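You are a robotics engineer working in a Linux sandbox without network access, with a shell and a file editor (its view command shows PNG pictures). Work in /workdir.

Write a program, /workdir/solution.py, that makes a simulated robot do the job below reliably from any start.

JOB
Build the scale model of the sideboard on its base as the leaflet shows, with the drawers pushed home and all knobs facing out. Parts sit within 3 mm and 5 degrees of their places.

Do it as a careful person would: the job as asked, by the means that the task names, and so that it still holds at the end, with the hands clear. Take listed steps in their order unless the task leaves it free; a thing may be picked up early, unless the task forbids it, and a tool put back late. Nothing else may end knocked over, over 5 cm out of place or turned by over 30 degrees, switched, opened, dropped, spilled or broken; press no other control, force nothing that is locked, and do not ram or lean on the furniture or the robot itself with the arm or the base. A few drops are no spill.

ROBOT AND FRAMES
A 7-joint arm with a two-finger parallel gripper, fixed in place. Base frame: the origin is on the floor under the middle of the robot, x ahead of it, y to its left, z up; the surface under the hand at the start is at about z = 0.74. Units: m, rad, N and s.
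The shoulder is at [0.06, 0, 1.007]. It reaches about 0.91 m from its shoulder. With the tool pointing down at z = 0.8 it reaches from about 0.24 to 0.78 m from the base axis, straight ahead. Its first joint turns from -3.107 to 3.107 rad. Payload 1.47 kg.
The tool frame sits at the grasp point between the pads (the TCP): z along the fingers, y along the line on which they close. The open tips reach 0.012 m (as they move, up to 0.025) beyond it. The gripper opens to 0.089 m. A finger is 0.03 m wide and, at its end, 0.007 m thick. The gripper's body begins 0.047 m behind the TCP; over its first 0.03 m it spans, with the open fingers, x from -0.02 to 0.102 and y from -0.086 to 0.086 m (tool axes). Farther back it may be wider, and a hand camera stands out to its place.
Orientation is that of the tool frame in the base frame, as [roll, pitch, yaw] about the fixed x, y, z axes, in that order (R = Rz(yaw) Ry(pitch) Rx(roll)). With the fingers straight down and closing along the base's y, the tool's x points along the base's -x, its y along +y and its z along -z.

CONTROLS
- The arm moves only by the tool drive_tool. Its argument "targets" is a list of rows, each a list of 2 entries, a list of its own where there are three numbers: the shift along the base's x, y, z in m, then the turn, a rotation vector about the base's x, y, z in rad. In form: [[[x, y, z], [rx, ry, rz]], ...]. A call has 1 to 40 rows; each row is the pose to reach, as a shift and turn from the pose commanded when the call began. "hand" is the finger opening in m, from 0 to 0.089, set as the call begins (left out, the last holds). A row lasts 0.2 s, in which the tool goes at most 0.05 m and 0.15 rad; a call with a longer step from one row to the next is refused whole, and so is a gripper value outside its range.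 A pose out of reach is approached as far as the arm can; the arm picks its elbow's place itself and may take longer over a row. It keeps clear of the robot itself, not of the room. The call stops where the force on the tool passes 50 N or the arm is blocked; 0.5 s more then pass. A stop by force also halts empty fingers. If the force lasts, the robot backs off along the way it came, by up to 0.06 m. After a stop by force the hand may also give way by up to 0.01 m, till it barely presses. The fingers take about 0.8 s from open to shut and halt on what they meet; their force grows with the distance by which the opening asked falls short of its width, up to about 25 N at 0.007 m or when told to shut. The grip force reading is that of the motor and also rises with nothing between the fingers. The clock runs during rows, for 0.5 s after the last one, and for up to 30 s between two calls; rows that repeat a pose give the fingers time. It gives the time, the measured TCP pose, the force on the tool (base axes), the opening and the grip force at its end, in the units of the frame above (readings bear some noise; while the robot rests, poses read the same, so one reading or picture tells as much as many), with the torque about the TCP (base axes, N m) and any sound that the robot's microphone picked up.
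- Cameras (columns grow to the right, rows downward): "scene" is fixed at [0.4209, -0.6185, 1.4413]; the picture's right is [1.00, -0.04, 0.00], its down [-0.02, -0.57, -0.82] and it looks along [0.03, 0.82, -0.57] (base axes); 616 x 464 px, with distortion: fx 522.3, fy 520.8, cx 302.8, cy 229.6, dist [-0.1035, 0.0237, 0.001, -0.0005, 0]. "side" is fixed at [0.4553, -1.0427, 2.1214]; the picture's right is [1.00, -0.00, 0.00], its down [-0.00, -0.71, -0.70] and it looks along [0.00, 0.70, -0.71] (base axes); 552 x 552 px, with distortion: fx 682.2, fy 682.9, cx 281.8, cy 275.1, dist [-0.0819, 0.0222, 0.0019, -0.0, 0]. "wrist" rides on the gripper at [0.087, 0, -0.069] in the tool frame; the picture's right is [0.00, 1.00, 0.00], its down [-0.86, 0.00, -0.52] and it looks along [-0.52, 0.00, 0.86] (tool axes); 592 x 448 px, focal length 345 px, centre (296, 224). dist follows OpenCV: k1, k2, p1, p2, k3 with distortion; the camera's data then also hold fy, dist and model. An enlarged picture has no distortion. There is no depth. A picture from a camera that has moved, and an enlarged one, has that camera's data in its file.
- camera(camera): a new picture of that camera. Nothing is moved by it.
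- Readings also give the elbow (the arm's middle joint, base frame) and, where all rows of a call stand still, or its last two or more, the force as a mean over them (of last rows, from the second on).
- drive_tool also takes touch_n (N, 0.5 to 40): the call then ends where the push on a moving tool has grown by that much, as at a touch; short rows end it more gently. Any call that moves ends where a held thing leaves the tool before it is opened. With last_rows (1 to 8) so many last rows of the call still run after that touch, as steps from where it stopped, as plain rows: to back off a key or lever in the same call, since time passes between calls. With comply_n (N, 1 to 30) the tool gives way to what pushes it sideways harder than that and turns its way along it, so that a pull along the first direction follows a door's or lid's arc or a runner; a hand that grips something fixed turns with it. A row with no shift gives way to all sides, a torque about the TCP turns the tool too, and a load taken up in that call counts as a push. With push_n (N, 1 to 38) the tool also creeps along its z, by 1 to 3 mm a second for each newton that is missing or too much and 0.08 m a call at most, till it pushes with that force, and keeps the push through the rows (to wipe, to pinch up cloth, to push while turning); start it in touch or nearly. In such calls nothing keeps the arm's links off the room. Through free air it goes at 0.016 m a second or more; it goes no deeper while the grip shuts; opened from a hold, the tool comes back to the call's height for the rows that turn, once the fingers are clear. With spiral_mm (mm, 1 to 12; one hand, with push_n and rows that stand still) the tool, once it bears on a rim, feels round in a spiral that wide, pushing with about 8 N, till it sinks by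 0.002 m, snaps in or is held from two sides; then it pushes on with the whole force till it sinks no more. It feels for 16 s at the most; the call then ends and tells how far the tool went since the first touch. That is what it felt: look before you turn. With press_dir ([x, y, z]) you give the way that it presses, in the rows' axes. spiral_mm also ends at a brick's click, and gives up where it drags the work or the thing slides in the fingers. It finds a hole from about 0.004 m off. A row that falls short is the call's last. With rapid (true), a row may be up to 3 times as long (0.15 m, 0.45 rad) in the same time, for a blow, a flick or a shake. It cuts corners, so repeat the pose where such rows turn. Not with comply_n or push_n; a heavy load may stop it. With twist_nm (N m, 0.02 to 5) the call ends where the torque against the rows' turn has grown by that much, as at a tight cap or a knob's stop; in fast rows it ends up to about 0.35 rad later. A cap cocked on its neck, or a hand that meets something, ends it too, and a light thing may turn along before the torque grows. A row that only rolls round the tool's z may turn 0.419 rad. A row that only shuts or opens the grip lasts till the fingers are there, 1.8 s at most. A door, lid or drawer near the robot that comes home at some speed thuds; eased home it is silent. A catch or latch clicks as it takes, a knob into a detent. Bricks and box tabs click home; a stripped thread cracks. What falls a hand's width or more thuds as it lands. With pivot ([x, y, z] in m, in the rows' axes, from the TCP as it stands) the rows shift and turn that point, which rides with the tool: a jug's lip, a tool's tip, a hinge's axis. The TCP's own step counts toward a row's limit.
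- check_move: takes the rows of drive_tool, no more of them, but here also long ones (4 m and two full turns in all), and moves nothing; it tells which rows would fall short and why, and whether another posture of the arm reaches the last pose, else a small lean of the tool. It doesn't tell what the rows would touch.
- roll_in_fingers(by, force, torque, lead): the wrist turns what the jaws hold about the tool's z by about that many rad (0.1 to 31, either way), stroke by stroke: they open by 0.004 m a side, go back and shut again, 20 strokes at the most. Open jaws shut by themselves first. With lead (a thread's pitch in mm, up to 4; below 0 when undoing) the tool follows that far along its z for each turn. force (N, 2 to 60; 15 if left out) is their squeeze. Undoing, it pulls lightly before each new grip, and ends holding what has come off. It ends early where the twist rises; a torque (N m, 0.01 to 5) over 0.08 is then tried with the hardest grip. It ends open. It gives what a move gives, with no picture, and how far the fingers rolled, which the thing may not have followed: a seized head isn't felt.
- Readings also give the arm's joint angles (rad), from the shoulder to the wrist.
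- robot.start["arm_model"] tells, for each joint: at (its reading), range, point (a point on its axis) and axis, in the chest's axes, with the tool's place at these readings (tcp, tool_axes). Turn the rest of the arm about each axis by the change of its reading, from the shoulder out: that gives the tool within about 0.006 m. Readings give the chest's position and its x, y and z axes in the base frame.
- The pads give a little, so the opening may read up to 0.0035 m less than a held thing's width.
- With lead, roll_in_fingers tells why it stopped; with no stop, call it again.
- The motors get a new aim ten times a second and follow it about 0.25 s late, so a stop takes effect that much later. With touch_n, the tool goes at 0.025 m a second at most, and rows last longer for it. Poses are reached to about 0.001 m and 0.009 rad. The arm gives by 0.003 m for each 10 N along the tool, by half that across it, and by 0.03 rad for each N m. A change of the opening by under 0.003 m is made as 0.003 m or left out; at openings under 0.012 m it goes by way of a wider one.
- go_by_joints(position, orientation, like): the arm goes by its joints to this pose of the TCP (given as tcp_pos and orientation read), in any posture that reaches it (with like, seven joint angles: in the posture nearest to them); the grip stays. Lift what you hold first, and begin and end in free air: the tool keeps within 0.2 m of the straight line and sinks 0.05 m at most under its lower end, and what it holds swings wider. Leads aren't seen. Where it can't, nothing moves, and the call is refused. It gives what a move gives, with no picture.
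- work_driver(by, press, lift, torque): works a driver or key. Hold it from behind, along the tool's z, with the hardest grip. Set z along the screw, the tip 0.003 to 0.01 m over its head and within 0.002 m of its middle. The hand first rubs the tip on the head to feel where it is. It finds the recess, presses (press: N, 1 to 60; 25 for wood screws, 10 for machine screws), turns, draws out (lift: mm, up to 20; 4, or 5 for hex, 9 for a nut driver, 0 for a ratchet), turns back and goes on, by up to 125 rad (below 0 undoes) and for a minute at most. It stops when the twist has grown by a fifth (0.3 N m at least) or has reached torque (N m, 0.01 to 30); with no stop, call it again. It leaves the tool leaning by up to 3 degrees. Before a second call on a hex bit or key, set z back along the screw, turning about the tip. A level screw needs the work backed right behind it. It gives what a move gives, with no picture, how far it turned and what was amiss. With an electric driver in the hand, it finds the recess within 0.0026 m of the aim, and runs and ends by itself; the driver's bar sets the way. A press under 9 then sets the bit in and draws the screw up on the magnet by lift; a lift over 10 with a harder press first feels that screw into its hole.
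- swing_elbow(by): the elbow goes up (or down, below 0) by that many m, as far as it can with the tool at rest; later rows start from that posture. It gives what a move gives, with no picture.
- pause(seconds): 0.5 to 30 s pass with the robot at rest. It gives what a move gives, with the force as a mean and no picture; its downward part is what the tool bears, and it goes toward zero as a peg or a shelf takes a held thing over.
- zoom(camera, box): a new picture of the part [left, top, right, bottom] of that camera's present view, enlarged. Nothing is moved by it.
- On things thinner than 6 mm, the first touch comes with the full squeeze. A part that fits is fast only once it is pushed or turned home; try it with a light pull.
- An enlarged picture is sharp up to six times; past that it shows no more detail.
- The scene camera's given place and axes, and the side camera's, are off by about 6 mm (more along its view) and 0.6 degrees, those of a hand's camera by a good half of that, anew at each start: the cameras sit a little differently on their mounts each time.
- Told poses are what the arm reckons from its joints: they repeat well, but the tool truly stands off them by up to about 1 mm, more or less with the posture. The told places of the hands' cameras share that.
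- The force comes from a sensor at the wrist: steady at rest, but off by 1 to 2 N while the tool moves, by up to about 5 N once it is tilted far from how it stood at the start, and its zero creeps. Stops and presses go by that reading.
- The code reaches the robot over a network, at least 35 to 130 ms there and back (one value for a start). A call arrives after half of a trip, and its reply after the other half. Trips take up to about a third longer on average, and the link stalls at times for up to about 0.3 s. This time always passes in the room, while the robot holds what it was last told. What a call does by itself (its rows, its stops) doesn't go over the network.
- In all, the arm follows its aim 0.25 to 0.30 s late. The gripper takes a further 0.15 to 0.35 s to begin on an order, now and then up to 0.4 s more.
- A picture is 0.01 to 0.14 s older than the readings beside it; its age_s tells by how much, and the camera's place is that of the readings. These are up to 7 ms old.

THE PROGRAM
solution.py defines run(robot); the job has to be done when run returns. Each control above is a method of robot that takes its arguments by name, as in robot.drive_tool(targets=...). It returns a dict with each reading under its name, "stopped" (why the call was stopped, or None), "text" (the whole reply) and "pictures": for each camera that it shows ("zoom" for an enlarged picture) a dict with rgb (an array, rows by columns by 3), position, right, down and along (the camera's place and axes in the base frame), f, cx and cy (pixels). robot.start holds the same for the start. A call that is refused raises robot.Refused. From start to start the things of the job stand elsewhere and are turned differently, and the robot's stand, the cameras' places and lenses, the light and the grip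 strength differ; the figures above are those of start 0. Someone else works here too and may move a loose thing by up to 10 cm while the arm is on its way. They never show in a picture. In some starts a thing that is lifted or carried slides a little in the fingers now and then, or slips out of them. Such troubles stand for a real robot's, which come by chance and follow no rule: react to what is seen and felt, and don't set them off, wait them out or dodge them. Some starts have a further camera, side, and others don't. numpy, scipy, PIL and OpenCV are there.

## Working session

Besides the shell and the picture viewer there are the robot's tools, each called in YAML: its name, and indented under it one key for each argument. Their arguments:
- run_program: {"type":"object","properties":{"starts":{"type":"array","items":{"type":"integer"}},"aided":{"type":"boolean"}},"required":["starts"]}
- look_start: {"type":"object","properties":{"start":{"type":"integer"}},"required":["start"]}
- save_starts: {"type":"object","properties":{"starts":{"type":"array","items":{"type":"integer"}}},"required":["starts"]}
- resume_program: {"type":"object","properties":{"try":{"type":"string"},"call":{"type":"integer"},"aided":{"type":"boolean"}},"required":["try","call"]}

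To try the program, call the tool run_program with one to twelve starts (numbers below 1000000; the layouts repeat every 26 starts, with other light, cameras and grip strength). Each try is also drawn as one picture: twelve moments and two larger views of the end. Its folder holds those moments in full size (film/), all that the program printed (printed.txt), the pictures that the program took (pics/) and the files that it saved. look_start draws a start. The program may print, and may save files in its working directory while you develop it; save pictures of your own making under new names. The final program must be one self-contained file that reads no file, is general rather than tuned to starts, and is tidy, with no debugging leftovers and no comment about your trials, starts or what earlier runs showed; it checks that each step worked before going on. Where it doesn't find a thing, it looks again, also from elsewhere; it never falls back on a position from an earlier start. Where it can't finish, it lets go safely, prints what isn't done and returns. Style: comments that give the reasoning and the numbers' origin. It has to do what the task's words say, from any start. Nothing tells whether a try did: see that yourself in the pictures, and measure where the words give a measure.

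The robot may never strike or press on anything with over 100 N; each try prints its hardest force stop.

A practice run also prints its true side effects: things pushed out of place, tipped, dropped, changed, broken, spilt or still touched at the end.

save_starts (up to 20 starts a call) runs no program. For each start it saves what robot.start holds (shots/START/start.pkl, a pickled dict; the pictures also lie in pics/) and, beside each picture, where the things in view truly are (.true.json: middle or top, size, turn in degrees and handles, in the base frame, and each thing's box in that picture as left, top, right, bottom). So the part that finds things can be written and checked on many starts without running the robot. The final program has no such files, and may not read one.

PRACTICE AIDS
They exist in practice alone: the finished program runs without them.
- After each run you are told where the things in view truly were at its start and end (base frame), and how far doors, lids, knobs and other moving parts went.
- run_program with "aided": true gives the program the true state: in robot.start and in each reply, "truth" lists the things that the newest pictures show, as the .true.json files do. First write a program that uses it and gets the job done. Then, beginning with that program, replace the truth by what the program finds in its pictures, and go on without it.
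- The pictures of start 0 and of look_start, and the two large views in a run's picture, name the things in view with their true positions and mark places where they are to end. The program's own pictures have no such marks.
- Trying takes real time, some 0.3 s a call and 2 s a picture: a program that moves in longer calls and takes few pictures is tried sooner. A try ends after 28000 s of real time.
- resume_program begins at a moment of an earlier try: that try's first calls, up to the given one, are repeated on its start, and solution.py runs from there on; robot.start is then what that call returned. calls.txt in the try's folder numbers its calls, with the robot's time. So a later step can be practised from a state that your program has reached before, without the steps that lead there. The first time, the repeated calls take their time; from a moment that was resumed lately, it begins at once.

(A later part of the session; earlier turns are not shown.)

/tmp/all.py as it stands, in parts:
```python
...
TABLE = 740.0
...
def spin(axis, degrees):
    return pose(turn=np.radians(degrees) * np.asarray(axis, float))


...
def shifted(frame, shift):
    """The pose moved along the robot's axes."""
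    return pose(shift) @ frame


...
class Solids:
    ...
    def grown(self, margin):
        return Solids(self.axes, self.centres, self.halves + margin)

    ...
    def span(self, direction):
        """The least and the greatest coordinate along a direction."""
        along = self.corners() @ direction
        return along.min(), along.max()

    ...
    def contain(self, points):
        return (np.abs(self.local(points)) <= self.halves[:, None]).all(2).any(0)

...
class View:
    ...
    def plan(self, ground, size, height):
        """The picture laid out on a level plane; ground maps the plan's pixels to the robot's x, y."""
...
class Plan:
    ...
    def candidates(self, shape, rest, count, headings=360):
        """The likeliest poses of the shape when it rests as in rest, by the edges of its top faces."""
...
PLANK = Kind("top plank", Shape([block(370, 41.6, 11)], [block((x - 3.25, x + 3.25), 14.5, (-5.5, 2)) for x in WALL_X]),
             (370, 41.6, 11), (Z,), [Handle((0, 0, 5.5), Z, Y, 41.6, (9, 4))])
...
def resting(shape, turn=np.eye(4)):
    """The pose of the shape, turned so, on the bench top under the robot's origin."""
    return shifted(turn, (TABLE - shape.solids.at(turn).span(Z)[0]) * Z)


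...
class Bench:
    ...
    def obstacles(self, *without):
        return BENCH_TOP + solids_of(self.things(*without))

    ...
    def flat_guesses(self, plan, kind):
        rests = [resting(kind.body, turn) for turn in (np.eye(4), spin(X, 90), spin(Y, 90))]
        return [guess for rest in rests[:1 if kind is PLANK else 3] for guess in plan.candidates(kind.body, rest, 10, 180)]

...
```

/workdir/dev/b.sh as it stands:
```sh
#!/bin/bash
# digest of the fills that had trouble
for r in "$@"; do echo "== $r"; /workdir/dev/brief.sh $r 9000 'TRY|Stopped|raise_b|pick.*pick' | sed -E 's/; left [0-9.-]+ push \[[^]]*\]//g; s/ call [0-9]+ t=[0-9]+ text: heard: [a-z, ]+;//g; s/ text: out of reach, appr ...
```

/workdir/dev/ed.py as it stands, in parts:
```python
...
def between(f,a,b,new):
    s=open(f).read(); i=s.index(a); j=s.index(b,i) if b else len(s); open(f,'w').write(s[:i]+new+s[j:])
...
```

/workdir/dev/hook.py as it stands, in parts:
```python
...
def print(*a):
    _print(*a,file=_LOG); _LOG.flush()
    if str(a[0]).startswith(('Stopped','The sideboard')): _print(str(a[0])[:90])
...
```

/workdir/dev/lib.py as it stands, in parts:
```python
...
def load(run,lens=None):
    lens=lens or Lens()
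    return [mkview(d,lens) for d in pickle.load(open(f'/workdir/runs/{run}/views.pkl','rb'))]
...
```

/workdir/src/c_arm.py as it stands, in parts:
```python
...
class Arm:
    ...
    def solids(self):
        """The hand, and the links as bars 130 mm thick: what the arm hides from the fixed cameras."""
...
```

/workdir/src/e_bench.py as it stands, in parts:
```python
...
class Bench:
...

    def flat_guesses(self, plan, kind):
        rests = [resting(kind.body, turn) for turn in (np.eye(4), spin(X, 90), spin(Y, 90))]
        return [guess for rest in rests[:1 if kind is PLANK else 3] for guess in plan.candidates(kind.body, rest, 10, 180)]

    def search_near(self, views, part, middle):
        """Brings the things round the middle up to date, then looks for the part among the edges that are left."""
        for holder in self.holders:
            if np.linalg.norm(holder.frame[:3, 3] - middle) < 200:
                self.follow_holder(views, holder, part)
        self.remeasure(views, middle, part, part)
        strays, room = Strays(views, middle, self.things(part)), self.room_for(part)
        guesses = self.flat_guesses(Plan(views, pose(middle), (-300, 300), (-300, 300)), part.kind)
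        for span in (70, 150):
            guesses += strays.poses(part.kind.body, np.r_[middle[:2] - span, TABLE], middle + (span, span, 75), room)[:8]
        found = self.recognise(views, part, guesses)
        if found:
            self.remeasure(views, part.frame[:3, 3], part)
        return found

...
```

```bash
cd /workdir && cat dev/brief.sh; grep -n "" runs/029_start52/log.txt | grep -v "look_round\|look_in_hand\|remeasure\|follow_h\|recognise" | cut -c1-190 | sed -n '/fill call.*shelf/,$p' | grep -v "stopped in row\|  left" | head -70
```

```text
#!/bin/bash
# short digest of a run's log
grep -E "fill call|left|pushed|rubbed|Trying|Stopped|set_down|search_near|raise_board|drag call|seated|text:|DROP|^pick|^put" /workdir/runs/$1/log.txt | grep -v "drive_tool stopped" | sed -E 's/fill call ([0-9]+) t=([0-9]+) cpu=[0-9]+: ===== ([a-z ]+) lens.*/\n[\1] \3:/; s/ short 0(\.0)?$//; s/  +/ /g; s/ moment .*//; s/search_near pics \[([0-9]+),[^]]*\] (\w+) \(([^|]*)\|.*/found@\1 \2 \3/; s/^pick call ([0-9]+).* tilt/pick@\1 tilt/; s/^put call.*/put/; s/^(drag|set_down|raise_board) call ([0-9]+)[^:]*:/\1@\2/; s/Trying again/TRY/; s/ tool \[.*//; s/ seated: \[[^]]*\]/seat/' | tr '\n' '~' | sed 's/~~/\n/g; s/~/;/g' | cut -c1-${2:-700} | grep -E "${3:-.}"
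266:fill call 309 t=646 cpu=290: ===== wide shelf lens (-1.0 -5.9 -6.6 | -0.5 0.2 -0.2)
267:    #199 come_over locate WIDE_SHELF pics [137] score 1.00 shown 46 d=(-0.2 0.2 0.0 | 0.2 -0.1 -0.6)
268:pick call 311 t=651 cpu=290: wide shelf at (104.0 663.1 761.4 | -0.5 0.5 -65.0) tilt 1 cost 0.00 w 56 d 10 tool [ 86. 665. 776.  29.   1.   0.]
269:put call 315 t=658 cpu=290: (-123.0 -0.0 45.0 | 0.0 -0.0 0.0) w=56.2 q=[ 1.3  0.9  0.3  1.3 -0.2  1.  -0.4]
328:Trying again: the wide shelf does not go in.
329:set_down call 366 t=710 cpu=295: 
330:put call 367 t=714 cpu=295: (-443.4 7.3 -10.7 | -0.2 0.0 -19.5) w=56.2 q=[ 0.7  0.2  0.4  2.  -0.2  0.9 -1.2]
347:    #254 come_over locate WIDE_SHELF pics [168] score 1.00 shown 46 d=(0.4 0.5 -0.2 | 0.1 0.2 0.1)
348:pick call 381 t=730 cpu=296: wide shelf at (104.8 662.7 761.4 | -0.0 0.3 -64.3) tilt 0 cost 0.00 w 56 d 10 tool [ 86. 664. 776.  30.   0.  -0.]
349:put call 385 t=737 cpu=296: (-123.0 -0.0 45.0 | 0.0 -0.0 0.0) w=56.2 q=[ 1.3  0.9  0.4  1.3 -0.3  1.  -0.3]
425:Trying again: the wide shelf does not go in.
426:set_down call 459 t=814 cpu=302: 
427:put call 460 t=818 cpu=302: (-443.4 7.3 -10.7 | -0.2 0.0 -19.5) w=56.2 q=[ 0.6  0.2  0.5  2.  -0.2  0.9 -1.1]
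444:    #315 come_over locate WIDE_SHELF pics [202] score 0.98 shown 46 d=(-0.8 0.5 -0.1 | 0.1 0.1 -0.2)
445:pick call 474 t=834 cpu=303: wide shelf at (104.2 663.7 761.5 | -0.1 0.2 -64.6) tilt 0 cost 0.00 w 56 d 10 tool [ 86. 665. 776.  29.   0.  -0.]
446:put call 478 t=840 cpu=303: (-123.0 -0.0 45.0 | 0.0 -0.0 0.0) w=56.2 q=[ 1.2  0.9  0.4  1.3 -0.4  1.1 -0.3]
522:Trying again: the wide shelf does not go in.
523:set_down call 553 t=918 cpu=308: 
524:put call 554 t=922 cpu=308: (-443.4 7.3 -10.7 | -0.2 0.0 -19.5) w=56.2 q=[ 0.5  0.2  0.6  2.  -0.3  0.9 -1.1]
541:    #376 come_over locate WIDE_SHELF pics [236] score 1.00 shown 46 d=(-0.7 0.1 -0.2 | 0.1 0.1 -0.8)
542:pick call 568 t=938 cpu=310: wide shelf at (103.9 663.5 761.4 | -0.1 0.2 -65.2) tilt 0 cost 0.00 w 56 d 10 tool [ 86. 665. 776.  29.   0.   0.]
543:put call 572 t=945 cpu=310: (-123.0 -0.0 45.0 | 0.0 -0.0 0.0) w=56.2 q=[ 1.2  0.9  0.5  1.3 -0.4  1.1 -0.3]
627:Trying again: the wide shelf does not go in.
628:set_down call 659 t=1036 cpu=315: 
629:put call 660 t=1041 cpu=315: (-443.4 7.3 -10.7 | -0.2 0.0 -19.5) w=56.2 q=[ 0.5  0.3  0.6  2.  -0.3  1.  -1.1]
646:    #436 come_over locate WIDE_SHELF pics [270] score 1.00 shown 46 d=(-0.5 1.2 -0.2 | 0.1 0.1 -0.2)
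647:pick call 674 t=1056 cpu=316: wide shelf at (105.0 663.7 761.4 | -0.1 0.2 -64.6) tilt 0 cost 0.00 w 56 d 10 tool [ 86. 665. 776.  29.   0.  -0.]
648:put call 678 t=1063 cpu=316: (-123.0 -0.0 45.0 | 0.0 -0.0 0.0) w=56.2 q=[ 1.2  0.9  0.5  1.3 -0.5  1.1 -0.3]
718:Trying again: the wide shelf does not go in.
719:set_down call 742 t=1128 cpu=322: 
720:put call 743 t=1132 cpu=322: (-443.4 7.3 -10.7 | -0.2 0.0 -19.5) w=56.2 q=[ 0.5  0.3  0.6  2.  -0.3  1.  -1.1]
739:fill call 755 t=1146 cpu=323: ===== wide shelf lens (-1.0 -5.9 -6.6 | -0.5 0.2 -0.2)
740:    #499 come_over locate WIDE_SHELF pics [304] score 0.98 shown 46 d=(-0.8 1.2 -0.2 | 0.1 0.1 -0.3)
741:pick call 757 t=1148 cpu=323: wide shelf at (104.8 664.0 761.4 | -0.1 0.2 -64.7) tilt 0 cost 0.00 w 56 d 10 tool [ 86. 666. 776.  29.   0.  -0.]
742:put call 761 t=1155 cpu=323: (123.0 -0.0 45.0 | 0.0 -0.0 0.0) w=56.2 q=[ 1.2  0.9  0.5  1.2 -0.5  1.1 -0.3]
758:    #513 look_at_seat locate WIDE_SHELF pics [311, 312, 313] score 0.96 shown 62 d=(1.2 0.1 0.4 | 0.3 0.4 0.4)
759:  seated: [1.2 0.1 0.4] 0.7 0.96/63 proud 0.9
760:fill call 777 t=1172 cpu=325: ===== narrow shelf lens (-1.0 -5.9 -6.6 | -0.5 0.2 -0.2)
761:    #514 come_over locate NARROW_SHELF pics [314] score 0.38 shown 42 d=(7.1 -0.0 0.0 | -0.0 0.0 -2.2)
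762:    #515 come_over locate NARROW_SHELF pics [314] score 0.38 shown 42 d=(-4.7 0.3 0.0 | 0.1 0.0 -3.4)
763:    #516 come_over locate NARROW_SHELF pics [314] score 0.59 shown 23 d=(-21.5 1.4 -0.1 | 0.0 -0.0 -3.8)
764:Trying again: the narrow shelf is not where it was.
765:find_again call 781 t=1180 cpu=326: narrow shelf at (151.1 564.4 761.5 | -0.3 0.6 -64.4) spot [151. 564. 761.]
766:unfold call 793 t=1200 cpu=326: q=[ 0.8  0.5  0.9  1.6 -0.4  1.3 -1.2]
773:  search_near pics [315, 316, 317, 318, 319, 320, 321, 322, 323, 324] True (139.8 592.0 761.4 | 0.2 0.1 -68.1) cpu=360
774:    #522 come_over locate NARROW_SHELF pics [325] score 1.00 shown 42 d=(0.2 -0.0 -0.1 | -0.0 -0.0 -0.1)
775:pick call 801 t=1246 cpu=360: narrow shelf at (139.9 591.8 761.3 | 0.1 0.1 -68.2) tilt 0 cost 0.00 w 56 d 10 tool [ 82. 597. 776.  30.   0.  -0.]
776:put call 805 t=1253 cpu=360: (-36.0 -0.0 45.0 | 0.0 -0.0 0.0) w=56.2 q=[ 1.3  0.6  0.2  1.7 -0.1  0.8 -0.4]
796:    #540 look_at_seat locate NARROW_SHELF pics [332, 333, 334] score 0.97 shown 44 d=(-0.5 0.3 0.2 | 0.3 -0.1 0.1)
797:  seated: [-0.5  0.3  0.2] 0.4 0.97/45 proud 0.5
801:    #544 look_at_seat locate NARROW_SHELF pics [335, 336, 337] score 0.99 shown 104 d=(-0.4 0.4 0.1 | 0.3 -0.2 -0.1)
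802:  seated: [-0.4  0.4  0.1] 0.4 0.99/105 proud 0.4
803:fill call 825 t=1273 cpu=362: ===== narrow shelf lens (-1.0 -5.9 -6.6 | -0.5 0.2 -0.2)
804:    #545 come_over locate NARROW_SHELF pics [338] score 1.00 shown 42 d=(0.3 0.2 -0.1 | -0.1 0.0 0.1)
805:pick call 827 t=1278 cpu=363: narrow shelf at (237.1 604.8 761.5 | 0.2 0.0 -64.9) tilt 0 cost 0.00 w 56 d 10 tool [ 74. 630. 776.  41.  -0.  -0.]
806:DROP narrow shelf 6 19
807:      call 833 t=1288 text: heard: thud
808:Trying again: dropped.
809:find_again call 835 t=1289 cpu=363: narrow shelf at (237.1 604.8 761.5 | 0.2 0.0 -64.9) spot [322. 528. 909.]
813:  search_near pics [339, 340, 341, 342, 343, 344, 345, 346, 347, 348] True (300.9 545.2 743.1 | -0.1 -0.2 103.2) cpu=396
814:    #548 come_over locate NARROW_SHELF pics [349] score 1.00 shown 35 d=(-0.5 0.0 -0.1 | 0.1 0.0 0.0)
815:pick call 854 t=1349 cpu=396: narrow shelf at (301.0 544.8 743.1 | -0.0 -0.1 103.3) tilt 0 cost 1.90 w 56 d 5 tool [ 66. 593. 767.  37. -11.  14.]
817:put call 860 t=1358 cpu=396: (36.0 0.0 45.0 | 0.0 -0.0 0.0) w=56.2 q=[ 1.1  0.8  0.1  1.3 -0.3  1.3 -0.5]
833:Trying again: the part slipped out of the fingers.
834:find_again call 871 t=1370 cpu=397: narrow shelf at (301.0 544.8 743.1 | -0.0 -0.1 103.3) spot [439. 320. 868.]
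837:  search_near pics [356, 357, 358, 359, 360, 361, 362, 363, 364, 365] False (301.0 544.8 743.1 | -0.0 -0.1 103.3) cpu=429
838:unfold call 907 t=1444 cpu=429: q=[ 0.2 -0.1 -0.7  1.6 -0.1  1.1  0.1]
841:unfold call 924 t=1477 cpu=434: q=[ 0.3 -0.   0.8  2.3  0.1  0.4 -0.1]
845:  search_near pics [379, 380, 381, 382, 383, 384, 385, 386, 387, 388] True (490.5 590.5 744.1 | 65.4 -166.3 1.7) cpu=467
846:Trying again: no narrow shelf can be taken so that it goes in its place.
```

```bash
cd /workdir && sed -n 815,834p runs/029_start52/log.txt | cut -c1-260; grep -n "slipped\|left the fingers\|did not close" runs/029_start6*/log.txt runs/029_start5*/log.txt; cat > dev/calls.py <<'E'
import pickle,sys,numpy as np
R=pickle.load(open(f'/workdir/runs/{sys.argv[1]}/rec.pkl','rb'))
a,b=int(sys.argv[2]),int(sys.argv[3])
for n,name,k,rep in R['calls']:
    if a<=n<=b and name not in ('zoom','camera'):
        t=k.get('targets')
        print(n,name,{x:y for x,y in k.items() if x!='targets'},len(t) if t else '',np.round(1000*np.array(t[-1][0]),1) if t else '','->',np.round(1000*np.array(rep['tcp_pos']),1),'F',np.round(rep['contact_force'],1),'w %.1f g %.1f'%(1000*rep['gripper_width'],rep['grip_force']),(rep.get('stopped') or '')[:50])
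E
dev/py dev/calls.py 029_start52 854 872
```

```text
pick call 854 t=1349 cpu=396: narrow shelf at (301.0 544.8 743.1 | -0.0 -0.1 103.3) tilt 0 cost 1.90 w 56 d 5 tool [ 66. 593. 767.  37. -11.  14.]
      call 857 t=1354 drive_tool stopped: stopped in row 11: the force on the tool changed by as much as was asked; the commanded pose now lies on the row's line, as far along as the tool got F=[-0.5, 0.3, 1.4] w=60.8
put call 860 t=1358 cpu=396: (36.0 0.0 45.0 | 0.0 -0.0 0.0) w=56.2 q=[ 1.1  0.8  0.1  1.3 -0.3  1.3 -0.5]
    #549 look_round refine guide pics [350] score 0.95 shown 241 d=(-0.2 0.2 0.0 | 0.0 0.0 -0.2)
    #550 look_round refine guide pics [351] score 0.92 shown 601 d=(0.1 -0.0 -0.0 | -0.0 0.0 -0.2)
    #551 look_round refine guide pics [352] score 0.94 shown 457 d=(-0.1 -0.1 0.1 | 0.0 -0.0 -0.2)
    #552 look_in_hand refine NARROW_SHELF pics [350, 351, 352] score 0.89 shown 102 d=(-0.8 0.2 0.6 | -0.0 0.1 -0.2)
    #553 look_in_hand locate NARROW_SHELF pics [350, 351, 352] score 0.90 shown 102 d=(-0.8 0.2 0.6 | -0.0 0.2 -0.2)
    #554 look_in_hand refine NARROW_SHELF pics [350, 351, 352] score 0.89 shown 102 d=(-0.0 -0.0 0.0 | 0.0 -0.0 0.0)
    #555 look_in_hand refine NARROW_SHELF pics [350, 351, 352] score 0.56 shown 99 d=(1.2 2.5 -1.8 | 4.1 0.0 -0.1)
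    #556 look_round refine guide pics [353] score 0.94 shown 145 d=(-0.3 0.1 0.0 | 0.0 0.0 -0.1)
    #557 look_round refine guide pics [354] score 0.91 shown 548 d=(0.3 -0.1 -0.0 | -0.0 0.0 -0.2)
    #558 look_round refine guide pics [355] score 0.91 shown 478 d=(-0.2 -0.1 0.1 | 0.0 -0.0 -0.2)
    #559 look_in_hand refine NARROW_SHELF pics [353, 354, 355] score 0.87 shown 90 d=(-0.1 -0.0 -0.1 | 0.0 0.0 0.0)
    #560 look_in_hand locate NARROW_SHELF pics [353, 354, 355] score 0.87 shown 90 d=(-0.1 -0.0 -0.1 | 0.0 0.0 0.0)
    #561 look_in_hand refine NARROW_SHELF pics [353, 354, 355] score 0.87 shown 90 d=(-0.0 0.0 0.0 | 0.0 -0.0 -0.0)
    #562 look_in_hand refine NARROW_SHELF pics [353, 354, 355] score 0.54 shown 93 d=(0.9 2.8 -1.2 | 2.4 0.1 0.1)
      call 869 t=1369 drive_tool stopped: stopped in row 2: the held thing left the tool; the commanded pose is now the measured one F=[-0.5, 0.3, 0.7] w=43.9
Trying again: the part slipped out of the fingers.
find_again call 871 t=1370 cpu=397: narrow shelf at (301.0 544.8 743.1 | -0.0 -0.1 103.3) spot [439. 320. 868.]
runs/029_start63/log.txt:425:Trying again: the part slipped out of the fingers.
runs/029_start52/log.txt:833:Trying again: the part slipped out of the fingers.
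runs/029_start52/log.txt:870:Trying again: the part slipped out of the fingers.
855 drive_tool {} 2 [ -0.4  -0.4 -30.3] -> [302.3 541.3 776.2] F [-0.5  0.3  0.5] w 67.7 g 0.1 
856 drive_tool {'hand': 0.061} 1 [0. 0. 0.] -> [302.4 541.3 776.3] F [-0.6  0.3  0.3] w 60.8 g 0.0 
857 drive_tool {'touch_n': 3.0} 11 [  0.    0.  -13.7] -> [302.3 541.1 765. ] F [-0.5  0.3  1.4] w 60.8 g 0.1 stopped in row 11: the force on the tool changed b
858 drive_tool {} 2 [ 0.   0.  -2.5] -> [302.4 541.2 764.9] F [-0.9 -1.2  4.2] w 61.2 g 0.7 
859 drive_tool {'hand': 0.044} 1 [0. 0. 0.] -> [302.5 542.6 766. ] F [-1.2 -1.2  6.9] w 56.2 g 27.6 
860 drive_tool {} 4 [ 0.   0.  24.3] -> [302.2 541.2 787. ] F [-0.7  0.5  0.2] w 56.2 g 27.9 
861 drive_tool {} 33 [ 135.1 -220.7  126.6] -> [437.3 320.6 913.3] F [-0.5  0.1  0.4] w 56.2 g 27.4 
865 drive_tool {} 2 [  0.3  -0.5 -21.1] -> [437.3 319.3 892.1] F [-0.6  0.2  0.5] w 56.2 g 27.5 
869 drive_tool {} 2 [ 0.3  0.6 -1. ] -> [437.8 321.1 891.6] F [-0.5  0.3  0.7] w 43.9 g 0.1 stopped in row 2: the held thing left the tool; th
871 drive_tool {} 4 [ 0.  0. 40.] -> [437.8 321.  931.8] F [-0.3  0.4  0.3] w 43.9 g 0.0 
872 drive_tool {'hand': 0.089} 14 [ -4.1 -69.1  72.9] -> [ 434.   251.5 1004.3] F [-0.6  0.6  0.4] w 88.9 g 0.0 
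```

```bash
cd /workdir && for f in runs/0{1[4-9],2}*/log.txt; do awk -v F=$(basename $(dirname $f)) '/^pick call/{ if(p!="") print F, p, "OK?"; p=""; if($0 ~ /shelf/ && $0 ~ / d 5 /){p=$0; sub(/ at \([^)]*\)/,"",p)} } /slipped|left the fingers|did not close|slid too far|DROP/{ if(p!=""){print F, p, "=>", $0; p=""} } /seated:/{ if(p!=""){print F,p,"SEATED"; p=""} }' $f; done | sed -E 's/cpu=[0-9]+: //; s/pick call //' | cut -c1-200
```

```text
025_start11 244 t=397 narrow shelf tilt 180 cost 1.00 w 56 d 5 tool [  7. 620. 763.  52.  -0.  -0.] SEATED
027_start1 243 t=403 narrow shelf tilt 0 cost 2.50 w 56 d 5 tool [ 71. 753. 786.  70.  28. -10.] SEATED
028_start60 1045 t=1805 narrow shelf tilt 1 cost 1.00 w 56 d 5 tool [ 64. 591. 781. -70.  -1.  -1.] => DROP narrow shelf 5 16
028_start62 1073 t=1959 wide shelf tilt 1 cost 1.40 w 56 d 5 tool [ 67. 672. 766.   2.  -1.   9.] OK?
028_start62 1112 t=2046 wide shelf tilt 180 cost 1.40 w 56 d 5 tool [ 67. 674. 766.   2.  -0.   8.] OK?
028_start62 1151 t=2134 wide shelf tilt 180 cost 1.40 w 56 d 5 tool [ 67. 675. 766.   3.  -1.   8.] OK?
028_start62 1190 t=2221 wide shelf tilt 180 cost 1.40 w 56 d 5 tool [ 67. 675. 766.   3.  -1.   8.] OK?
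029_start52 854 t=1349 narrow shelf tilt 0 cost 1.90 w 56 d 5 tool [ 66. 593. 767.  37. -11.  14.] => Trying again: the part slipped out of the fingers.
029_start52 1003 t=1724 wide shelf tilt 180 cost 1.00 w 56 d 5 tool [ 69. 712. 764.  -2.   0.  -0.] => Trying again: the part slipped out of the fingers.
029_start52 1031 t=1799 wide shelf tilt 180 cost 1.00 w 56 d 5 tool [ 69. 710. 763.  -1.   0.   0.] OK?
029_start52 1191 t=2077 wide shelf tilt 0 cost 2.50 w 56 d 5 tool [ 70. 539. 768. 105. -29.  -8.] => Trying again: the wide shelf has slid too far in the fingers.
029_start60 435 t=876 wide shelf tilt 7 cost 1.40 w 56 d 5 tool [ 68. 657. 788. -89. -15.  -1.] SEATED
029_start60 459 t=906 narrow shelf tilt 0 cost 1.00 w 56 d 5 tool [ 63. 592. 782. -69.   0.  -0.] SEATED
029_start63 647 t=1376 wide shelf tilt 0 cost 2.90 w 56 d 5 tool [  25.  663.  766. -100.   -8.    1.] SEATED
029_start63 697 t=1440 narrow shelf tilt 1 cost 1.40 w 56 d 5 tool [ 21. 592. 783. -98.   7.  -1.] => Trying again: the part slipped out of the fingers.
029_start63 724 t=1506 narrow shelf tilt 0 cost 1.00 w 56 d 5 tool [ 19. 665. 764. -10.  -0.   0.] SEATED
```

```bash
cd /workdir && dev/py dev/calls.py 029_start52 1003 1030 | cut -c1-200 | head -12; echo; dev/py dev/calls.py 029_start63 697 712 | cut -c1-200|head -12; echo;  dev/py dev/calls.py 029_start52 1031 1060 | cut -c1-200 | head -12; sed -n 862,872p runs/029_start52/log.txt | cut -c1-160
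```

```text
1004 drive_tool {} 2 [  0.8  -0.4 -29.5] -> [315.3 664.4 773.5] F [-0.5  0.1  0.7] w 67.7 g 0.0 
1005 drive_tool {'hand': 0.061} 1 [0. 0. 0.] -> [315.2 664.7 773.2] F [-0.6  0.1  0.3] w 60.8 g 0.1 
1006 drive_tool {'touch_n': 3.0} 11 [ -0.    0.  -13.7] -> [315.4 664.9 761.8] F [-0.4 -0.1  1. ] w 60.8 g 0.0 stopped in row 11: the force on the tool changed b
1007 drive_tool {} 2 [ 0.   0.  -2.5] -> [315.6 665.3 761.6] F [-0.6 -0.9  3. ] w 60.8 g 0.5 
1008 drive_tool {'hand': 0.044} 1 [0. 0. 0.] -> [315.  666.1 762.8] F [-1.5  0.   4.7] w 56.2 g 27.8 
1009 drive_tool {} 4 [-0.   0.  24.1] -> [315.5 664.4 783.5] F [-0.4  0.2  0.4] w 43.9 g 0.0 stopped in row 4: the held thing left the tool; th
1011 drive_tool {} 4 [-0.  0. 40.] -> [315.2 664.2 823.2] F [-0.8  0.1  0.3] w 43.9 g 0.0 
1012 drive_tool {'hand': 0.089} 25 [ 27.7 -62.  149. ] -> [342.9 602.4 972.7] F [-0.6  0.3  0.3] w 88.9 g 0.1 
1016 drive_tool {'hand': 0.089} 19 [-14.8  67.6  11.3] -> [328.4 669.8 983.7] F [-0.5  0.2  0.4] w 88.9 g 0.1 
1018 drive_tool {'hand': 0.089} 14 [-26.7 -41.2  -3.3] -> [301.2 628.8 979.9] F [-0.6  0.1  0.4] w 88.9 g 0.1 
1020 drive_tool {'hand': 0.089} 13 [ 8.6 47.8  3.7] -> [310.8 676.6 984.5] F [-0.5  0.3  0.4] w 88.9 g 0.1 
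1022 drive_tool {'hand': 0.089} 9 [ 40.5 -92.5 -20.3] -> [350.3 584.2 964.1] F [-0.3  0.1  0.5] w 88.9 g 0.1 

698 drive_tool {} 2 [  0.3  -0.1 -29.8] -> [614.9 208.5 792.7] F [0.9 0.1 0.1] w 67.7 g 0.0 
699 drive_tool {'hand': 0.061} 1 [0. 0. 0.] -> [614.9 208.5 792.8] F [0.8 0.  0.1] w 60.7 g 0.0 
700 drive_tool {'touch_n': 3.0} 11 [  0.1   0.  -13.7] -> [615.2 208.7 780.6] F [0.8 0.1 0.9] w 60.7 g 0.5 stopped in row 11: the force on the tool changed b
701 drive_tool {} 2 [ 0.   0.  -2.5] -> [615.3 208.8 780.5] F [ 0.3 -0.1  3.4] w 61.1 g 1.4 
702 drive_tool {'hand': 0.044} 1 [0. 0. 0.] -> [616.  208.6 781.6] F [-0.1 -0.3  5.5] w 55.9 g 24.8 
703 drive_tool {} 4 [ 0.   0.  24.8] -> [615.3 208.4 803.2] F [ 0.9  0.2 -0.1] w 55.9 g 25.4 
704 drive_tool {} 20 [-130.6 -343.2  108.9] -> [615.6 208.6 930.4] F [ 1.   0.2 -0.1] w 44.0 g 0.0 stopped in row 5: the held thing left the tool; th
706 drive_tool {} 4 [-0.2 -0.  40. ] -> [615.4 208.5 971. ] F [0.8 0.  0. ] w 44.0 g 0.0 
707 drive_tool {'hand': 0.089} 6 [ 24.4 -65.3   2.1] -> [639.6 143.2 972.3] F [0.8 0.1 0. ] w 88.8 g 0.1 
711 drive_tool {'hand': 0.089} 9 [38.5 35.3  0.2] -> [678.3 178.7 973. ] F [0.6 0.1 0.2] w 88.8 g 0.1 

1032 drive_tool {} 2 [ -0.1  -0.9 -30.3] -> [314.5 662.6 772.8] F [-0.3  0.2  0.6] w 68.0 g 0.0 
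1033 drive_tool {'hand': 0.061} 1 [0. 0. 0.] -> [314.5 662.7 772.8] F [-0.5  0.3  0.5] w 60.8 g 0.0 
1034 drive_tool {'touch_n': 3.0} 11 [ -0.    0.  -13.7] -> [314.8 662.7 761.9] F [-0.7  0.   1.3] w 60.8 g 0.4 stopped in row 11: the force on the tool changed b
1035 drive_tool {} 2 [ 0.   0.  -2.5] -> [315.  663.  761.8] F [-0.7 -1.   3.4] w 61.2 g 0.7 
1036 drive_tool {'hand': 0.044} 1 [0. 0. 0.] -> [315.1 663.7 762.9] F [-0.2  1.5  5.5] w 56.2 g 26.8 
1037 drive_tool {} 4 [-0.   0.  23.9] -> [314.9 662.7 783. ] F [-0.2  0.3  0.1] w 56.2 g 26.2 
1038 drive_tool {} 25 [  11.8 -232.   127.2] -> [326.7 430.4 910. ] F [-0.4  0.5  0.3] w 56.2 g 26.4 
1042 drive_tool {} 2 [  1.2  -0.2 -21.5] -> [327.6 430.1 889.1] F [-0.5  0.5  0.2] w 56.2 g 26.8 
1046 drive_tool {} 2 [ 0.4 -0.1 -1.3] -> [328.  430.1 887.1] F [-0.4  0.2  0.3] w 56.2 g 26.4 
1047 drive_tool {'touch_n': 5.0} 21 [ -0.    0.  -54.5] -> [328.1 430.4 845.5] F [-0.3  0.4  0.3] w 56.2 g 26.8 stopped in row 16: the force on the tool changed b
1048 drive_tool {} 2 [-0.  0. -2.] -> [328.4 430.6 845.1] F [-0.5 -0.3  2.4] w 56.2 g 26.7 
1049 drive_tool {} 3 [ 0.  -0.  45.1] -> [328.4 430.3 889.6] F [-0.3  0.4  0.4] w 56.2 g 26.9 
find_again call 984 t=1663 cpu=531: wide shelf at (191.0 703.6 761.4 | 0.3 0.1 -64.9) spot [319. 462. 910.]
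    #570 recognise refine WIDE_SHELF pics [417, 418, 419] score 0.24 shown 292 d=(0.0 -0.0 -0.1 | 0.0 0.2 -0.4)
  recognised [(0.24, 292, [191.0, 704.0, 761.0]), (0.93, 353, [314.0, 666.0, 743.0]), (0.93, 353, [314.0, 666.0, 743.0]), (0.66, 322, [191.0, 586.0, 746.0])]
  search_near pics [410, 411, 412, 413, 414, 415, 416, 417, 418, 419] True (313.9 665.7 743.2 | -149.5 -99.8 -0.0) cpu=561
    #571 come_over locate WIDE_SHELF pics [420] score 0.98 shown 51 d=(-0.5 0.6 -0.0 | -0.1 -0.1 -0.1)
pick call 1003 t=1724 cpu=561: wide shelf at (314.2 665.1 743.3 | -149.5 -100.0 0.0) tilt 180 cost 1.00 w 56 d 5 tool [ 69. 712. 764.  -2.   0.  -0.]
      call 1006 t=1729 drive_tool stopped: stopped in row 11: the force on the tool changed by as much as was asked; the commanded pose now lies on the row's li
      call 1009 t=1733 drive_tool stopped: stopped in row 4: the held thing left the tool; the commanded pose is now the measured one F=[-0.4, 0.2, 0.4] w=43.9
Trying again: the part slipped out of the fingers.
find_again call 1011 t=1735 cpu=561: wide shelf at (314.2 665.1 743.3 | -149.5 -100.0 0.0) spot [315. 665. 763.]
unfold call 1023 t=1755 cpu=561: q=[ 0.3  0.5  0.7  1.8  0.6  0.6 -1.5]
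```

```bash
cd /workdir && cat dev/t_find2.py dev/lib.py dev/ed.py; dev/b.sh 029_start56 029_start63 | cut -c1-900
```

```text
# reruns search_near on recorded looks: RUN[:k,k..]
from dev.state import *
from dev.dropview import drops
import multiprocessing as mp, io, contextlib
def one(job):
    run,k=job
    V,rec,R=loadrec(run); d=drops(run)[k]
    b=bench_from(d['state'],R); part=b.parts[d['part']]
    views=[V[i] for i in d['views']]
    middle=np.r_[d['last'][:2,3],TABLE+45] if d['truth'] else d['last'][:3,3]
    t=time.process_time(); out=io.StringIO()
    with contextlib.redirect_stdout(out): ok=b.search_near(views,part,middle)
    tr=d['truth']; tr=tr['things'] if isinstance(tr,dict) else tr
    c=part.solids().corners().reshape(-1,3); loc=apply(inverse(part.frame),c); c=apply(part.frame,(loc.min(0)+loc.max(0))/2)
    cand=[o for o in (tr or []) if part.kind.name.split()[-1] in o['name']]
    e=min([round(float(np.linalg.norm(1000*np.array(o['centre'])-c)),1) for o in cand] or [None])
    sc=[x.split(',')[:2] for x in out.getvalue().split('(')[1:3]]
    return f"{run[1:3]}_{run.split('start')[1]}.{k} {part.kind.name[:10]:10} {'ok' if ok else 'NO'} err {e} {part.frame[:3,3].round()} t{np.degrees(np.arccos(abs(part.frame[2,2]))):.0f} {' '.join(a+'/'+b.strip() for a,b in sc)} {time.process_time()-t:.0f}s",part.frame,[p.frame for p in b.parts],ok
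if __name__=='__main__':
    cv2.setNumThreads(1); jobs=[]
    for a in sys.argv[1:]:
        r,*ks=a.split(':'); jobs+=[(r,int(k)) for k in (ks[0].split(',') if ks else range(len(drops(r))))]
    res=[]
    with mp.Pool(2) as p:
        for r in p.imap(one,jobs,1): print(r[0],flush=True); res.append(r)
    pickle.dump(list(zip(jobs,res)),open('/tmp/found2.pkl','wb'))
import sys,pickle,json,time,glob,os
sys.path.insert(0,'/workdir')
import numpy as np, cv2
from mont import mont
SRC=['a_geom','b_vision','c_arm']+[os.path.basename(f)[:-3] for f in sorted(glob.glob('/workdir/src/[d-z]_*.py'))]
exec(compile('\n\n'.join(open(f'/workdir/src/{n}.py').read() for n in SRC),'/tmp/all.py','exec'))
open('/tmp/all.py','w').write('\n\n'.join(open(f'/workdir/src/{n}.py').read() for n in SRC))
def mkview(d,lens,opening=89.):
    t=d['told']
    return View(dict(rgb=d['rgb'],f=d['f'],cx=d['c'][0],cy=d['c'][1],right=t[:3,0],down=t[:3,1],along=t[:3,2],position=t[:3,3]/1000),lens,d.get('opening',opening))
def load(run,lens=None):
    lens=lens or Lens()
    return [mkview(d,lens) for d in pickle.load(open(f'/workdir/runs/{run}/views.pkl','rb'))]
def truth(s):
    f=glob.glob(f'/workdir/shots/{s}/pics/*side.true.json')
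    out={}
    for g in glob.glob(f'/workdir/shots/{s}/pics/*.true.json'):
        t=json.load(open(g))
        if len(t)>len(out): out=t
    return out
def draw(view,things,scale=2,blockers=None,cols=((255,0,0),(0,255,255),(255,255,0),(255,0,255))):
    img=cv2.resize(np.clip(view.image,0,255).astype(np.uint8),None,fx=scale,fy=scale,interpolation=cv2.INTER_CUBIC)
    for k,t in enumerate(things):
        pts,n,w=view.edges(t.shape,t.frame,blockers or Solids())
        px=(view.pixels(apply(inverse(view.camera)@t.frame,pts))+0.5)*scale-0.5
        for p in px: cv2.circle(img,(int(round(p[0]*16)),int(round(p[1]*16))),12,cols[k%len(cols)],-1,cv2.LINE_AA,4)
    return img
def ps(F):
    e=Rotation.from_matrix(F[:3,:3]).as_euler('xyz',degrees=True)
    return '(%.1f %.1f %.1f | %.1f %.1f %.1f)'%(*F[:3,3],*e)
def sub(f,a,b,n=1):
    s=open(f).read(); assert s.count(a)>=1,(f,a); open(f,'w').write(s.replace(a,b,n))
def between(f,a,b,new):
    s=open(f).read(); i=s.index(a); j=s.index(b,i) if b else len(s); open(f,'w').write(s[:i]+new+s[j:])
A,B,C,D,E_,F=['src/'+n+'.py' for n in ('a_geom','b_vision','c_arm','d_kit','e_bench','f_job')]
== 029_start56
;[52] end:;DROP 10; found@30 False; found@53 False; found@76 False; found@99 False
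[217] end:;DROP 3; found@110 126 429 800;pick@245 tilt 0 c0.00 w 10 d 22 left -0.1;seat 0.3 0.94/362
[265] end:;TRY: no end ...; found@130 False; found@153 False; found@176 False; found@199 False;Stopped: the end is lost.
== 029_start63
;[52] end:;DROP 10; found@30 False; found@53 False; found@76 False; found@99 False
[215] end:;DROP 11; found@110 475 -12 777;pick@245 tilt 90 c3.50 w 80 d 8 left 5.5; left -0.1;seat 0.1 0.88/401
[279] end:;TRY: the end is not where it was.; found@134 False; found@157 False; found@180 483 130 771;pick@389 tilt 94 c3.50 w 80 d 8 left -0.3;seat 0.2 0.88/183
[413] divider:;DROP 9; found@201 456 -43 780;pick@444 tilt 95 c3.50 w 80 d 8 left -0.3;seat 0.2 0.88/201
[464] divider:;DROP 6; found@222 548 123 772;pick@492 tilt 94 c3.00 w 4 d 3 left -0.0;pick@515 tilt 95 c5.00 w 80 d 8 left 0.0;seat 0.3 0.92/280
[559] wide shelf:;DROP 2; found@260 490 305 761;pick@588 tilt 0 c0.00 w 56 d 10 left 1.2;seat 0.7 0.90/69
[608] wide shelf:;DROP 5; found@281 643 249 755;drag@639 wide shelf by [30. 1. 0.] turn 0;pick@647 tilt 0 c2.90 w 56 d 5 left 0.3;seat 0.2 0.84/66
[693] narrow shelf:;pick@697 tilt 1 c1.40 w 56 d 5;put;TRY: the part slipped out of the fingers.; found@315 688 217 743;pick@724 tilt 0 c1.00 w 56 d 5 left -0.3;seat 0.5 0.90/39;seat 0.5 0.88/70;Stopped: enough.
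```

```bash
cd /workdir && dev/py -m dev.rec 029_start56 30 32 34 35 38 39
```

```text
(no output)
```

View /workdir/v/a.png

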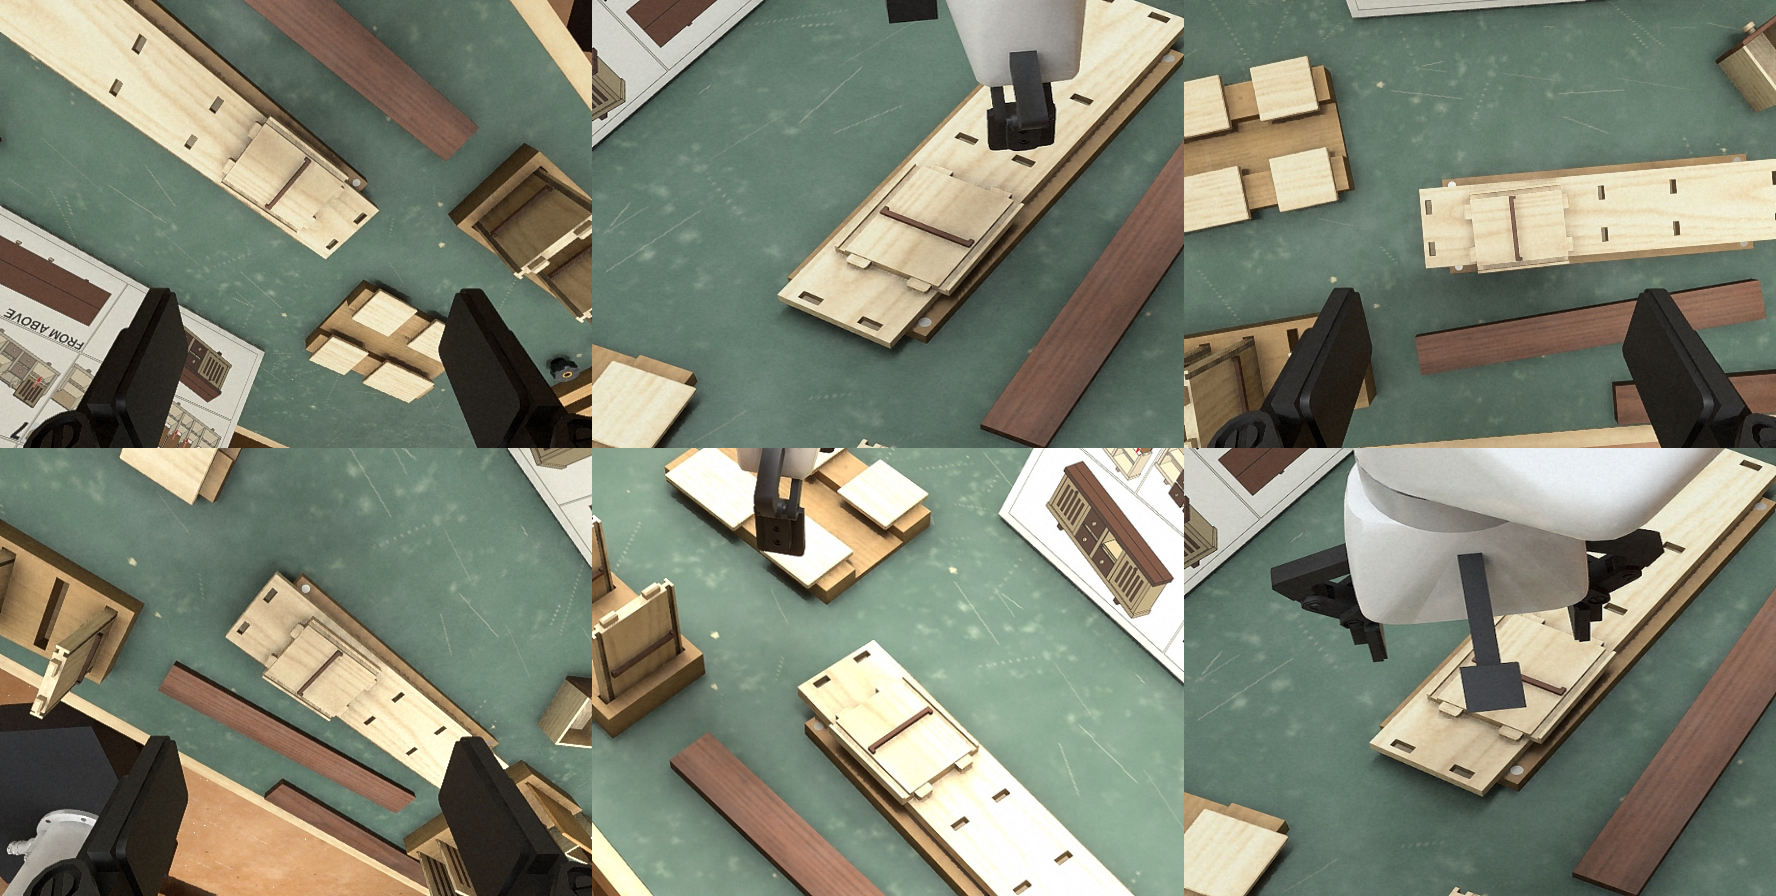

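```bash
cd /workdir && cp -r src /tmp/src_v4 && cat > /tmp/e.py <<'E'
from dev.ed import *
between(E_,"    def flat_guesses","    def search_near",'''    def flat_guesses(self, plan, kind):
        """Likely poses of a part that lies on the bench, or flat on a holder, on the base or on the model."""
        rests = [resting(kind.body, turn) for turn in (np.eye(4), spin(X, 90), spin(Y, 90))][:1 if kind is PLANK else 3]
        guesses = [guess for rest in rests for guess in plan.candidates(kind.body, rest, 10, 180)]
        for thing in [self.base, *self.holders[:1], *[part for part in self.parts if part.seated][:1]]:
            rest = shifted(rests[-1 - kind.size.argmin()], (thing.solids().span(Z)[1] - TABLE) * Z)
            borne = [guess for guess in plan.candidates(kind.body, rest, 25, 180)
                     if self.obstacles().grown(4.0).contain(guess[None, :3, 3] - (kind.size.min() / 2 + 2) * Z)[0]]
            guesses += borne[:6]
        return guesses

''')
E
PYTHONPATH=. python3 /tmp/e.py; cat dev/state.py | head -30; dev/py -m dev.t_find2 029_start56:0 029_start63:0,5
```

```text
from dev.rec import *
class FakeArm: pass
def bench_from(st,R):
    b=Bench.__new__(Bench); b.arm=FakeArm(); b.arm.joints=Kinematics(R['start']); b.cameras=[]
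    b.green,b.top=st['green'],st['top']; b.fixtures=[]; b.holders=[]; b.parts=[]
    for n,f in st['fixtures']:
        g=globals()[n]
        if isinstance(g,Holder): b.holders.append(Part(g,f))
        else: b.fixtures.append(Thing(g,f))
    b.base=b.fixtures[0]
    for n,f,*r in st['parts']:
        p=Part(globals()[n],f); p.seated=r[-1]; b.parts.append(p)
    return b
29_56.0 end        ok err None [455. 294. 777.] t90 0.21/309 0.83/1885 43s
29_63.0 end        ok err None [476. -12. 777.] t90 0.22/477 0.84/1927 50s
29_63.5 end        NO err None [340. 218. 800.] t3 0.2/1321 0.52/380 47s
```

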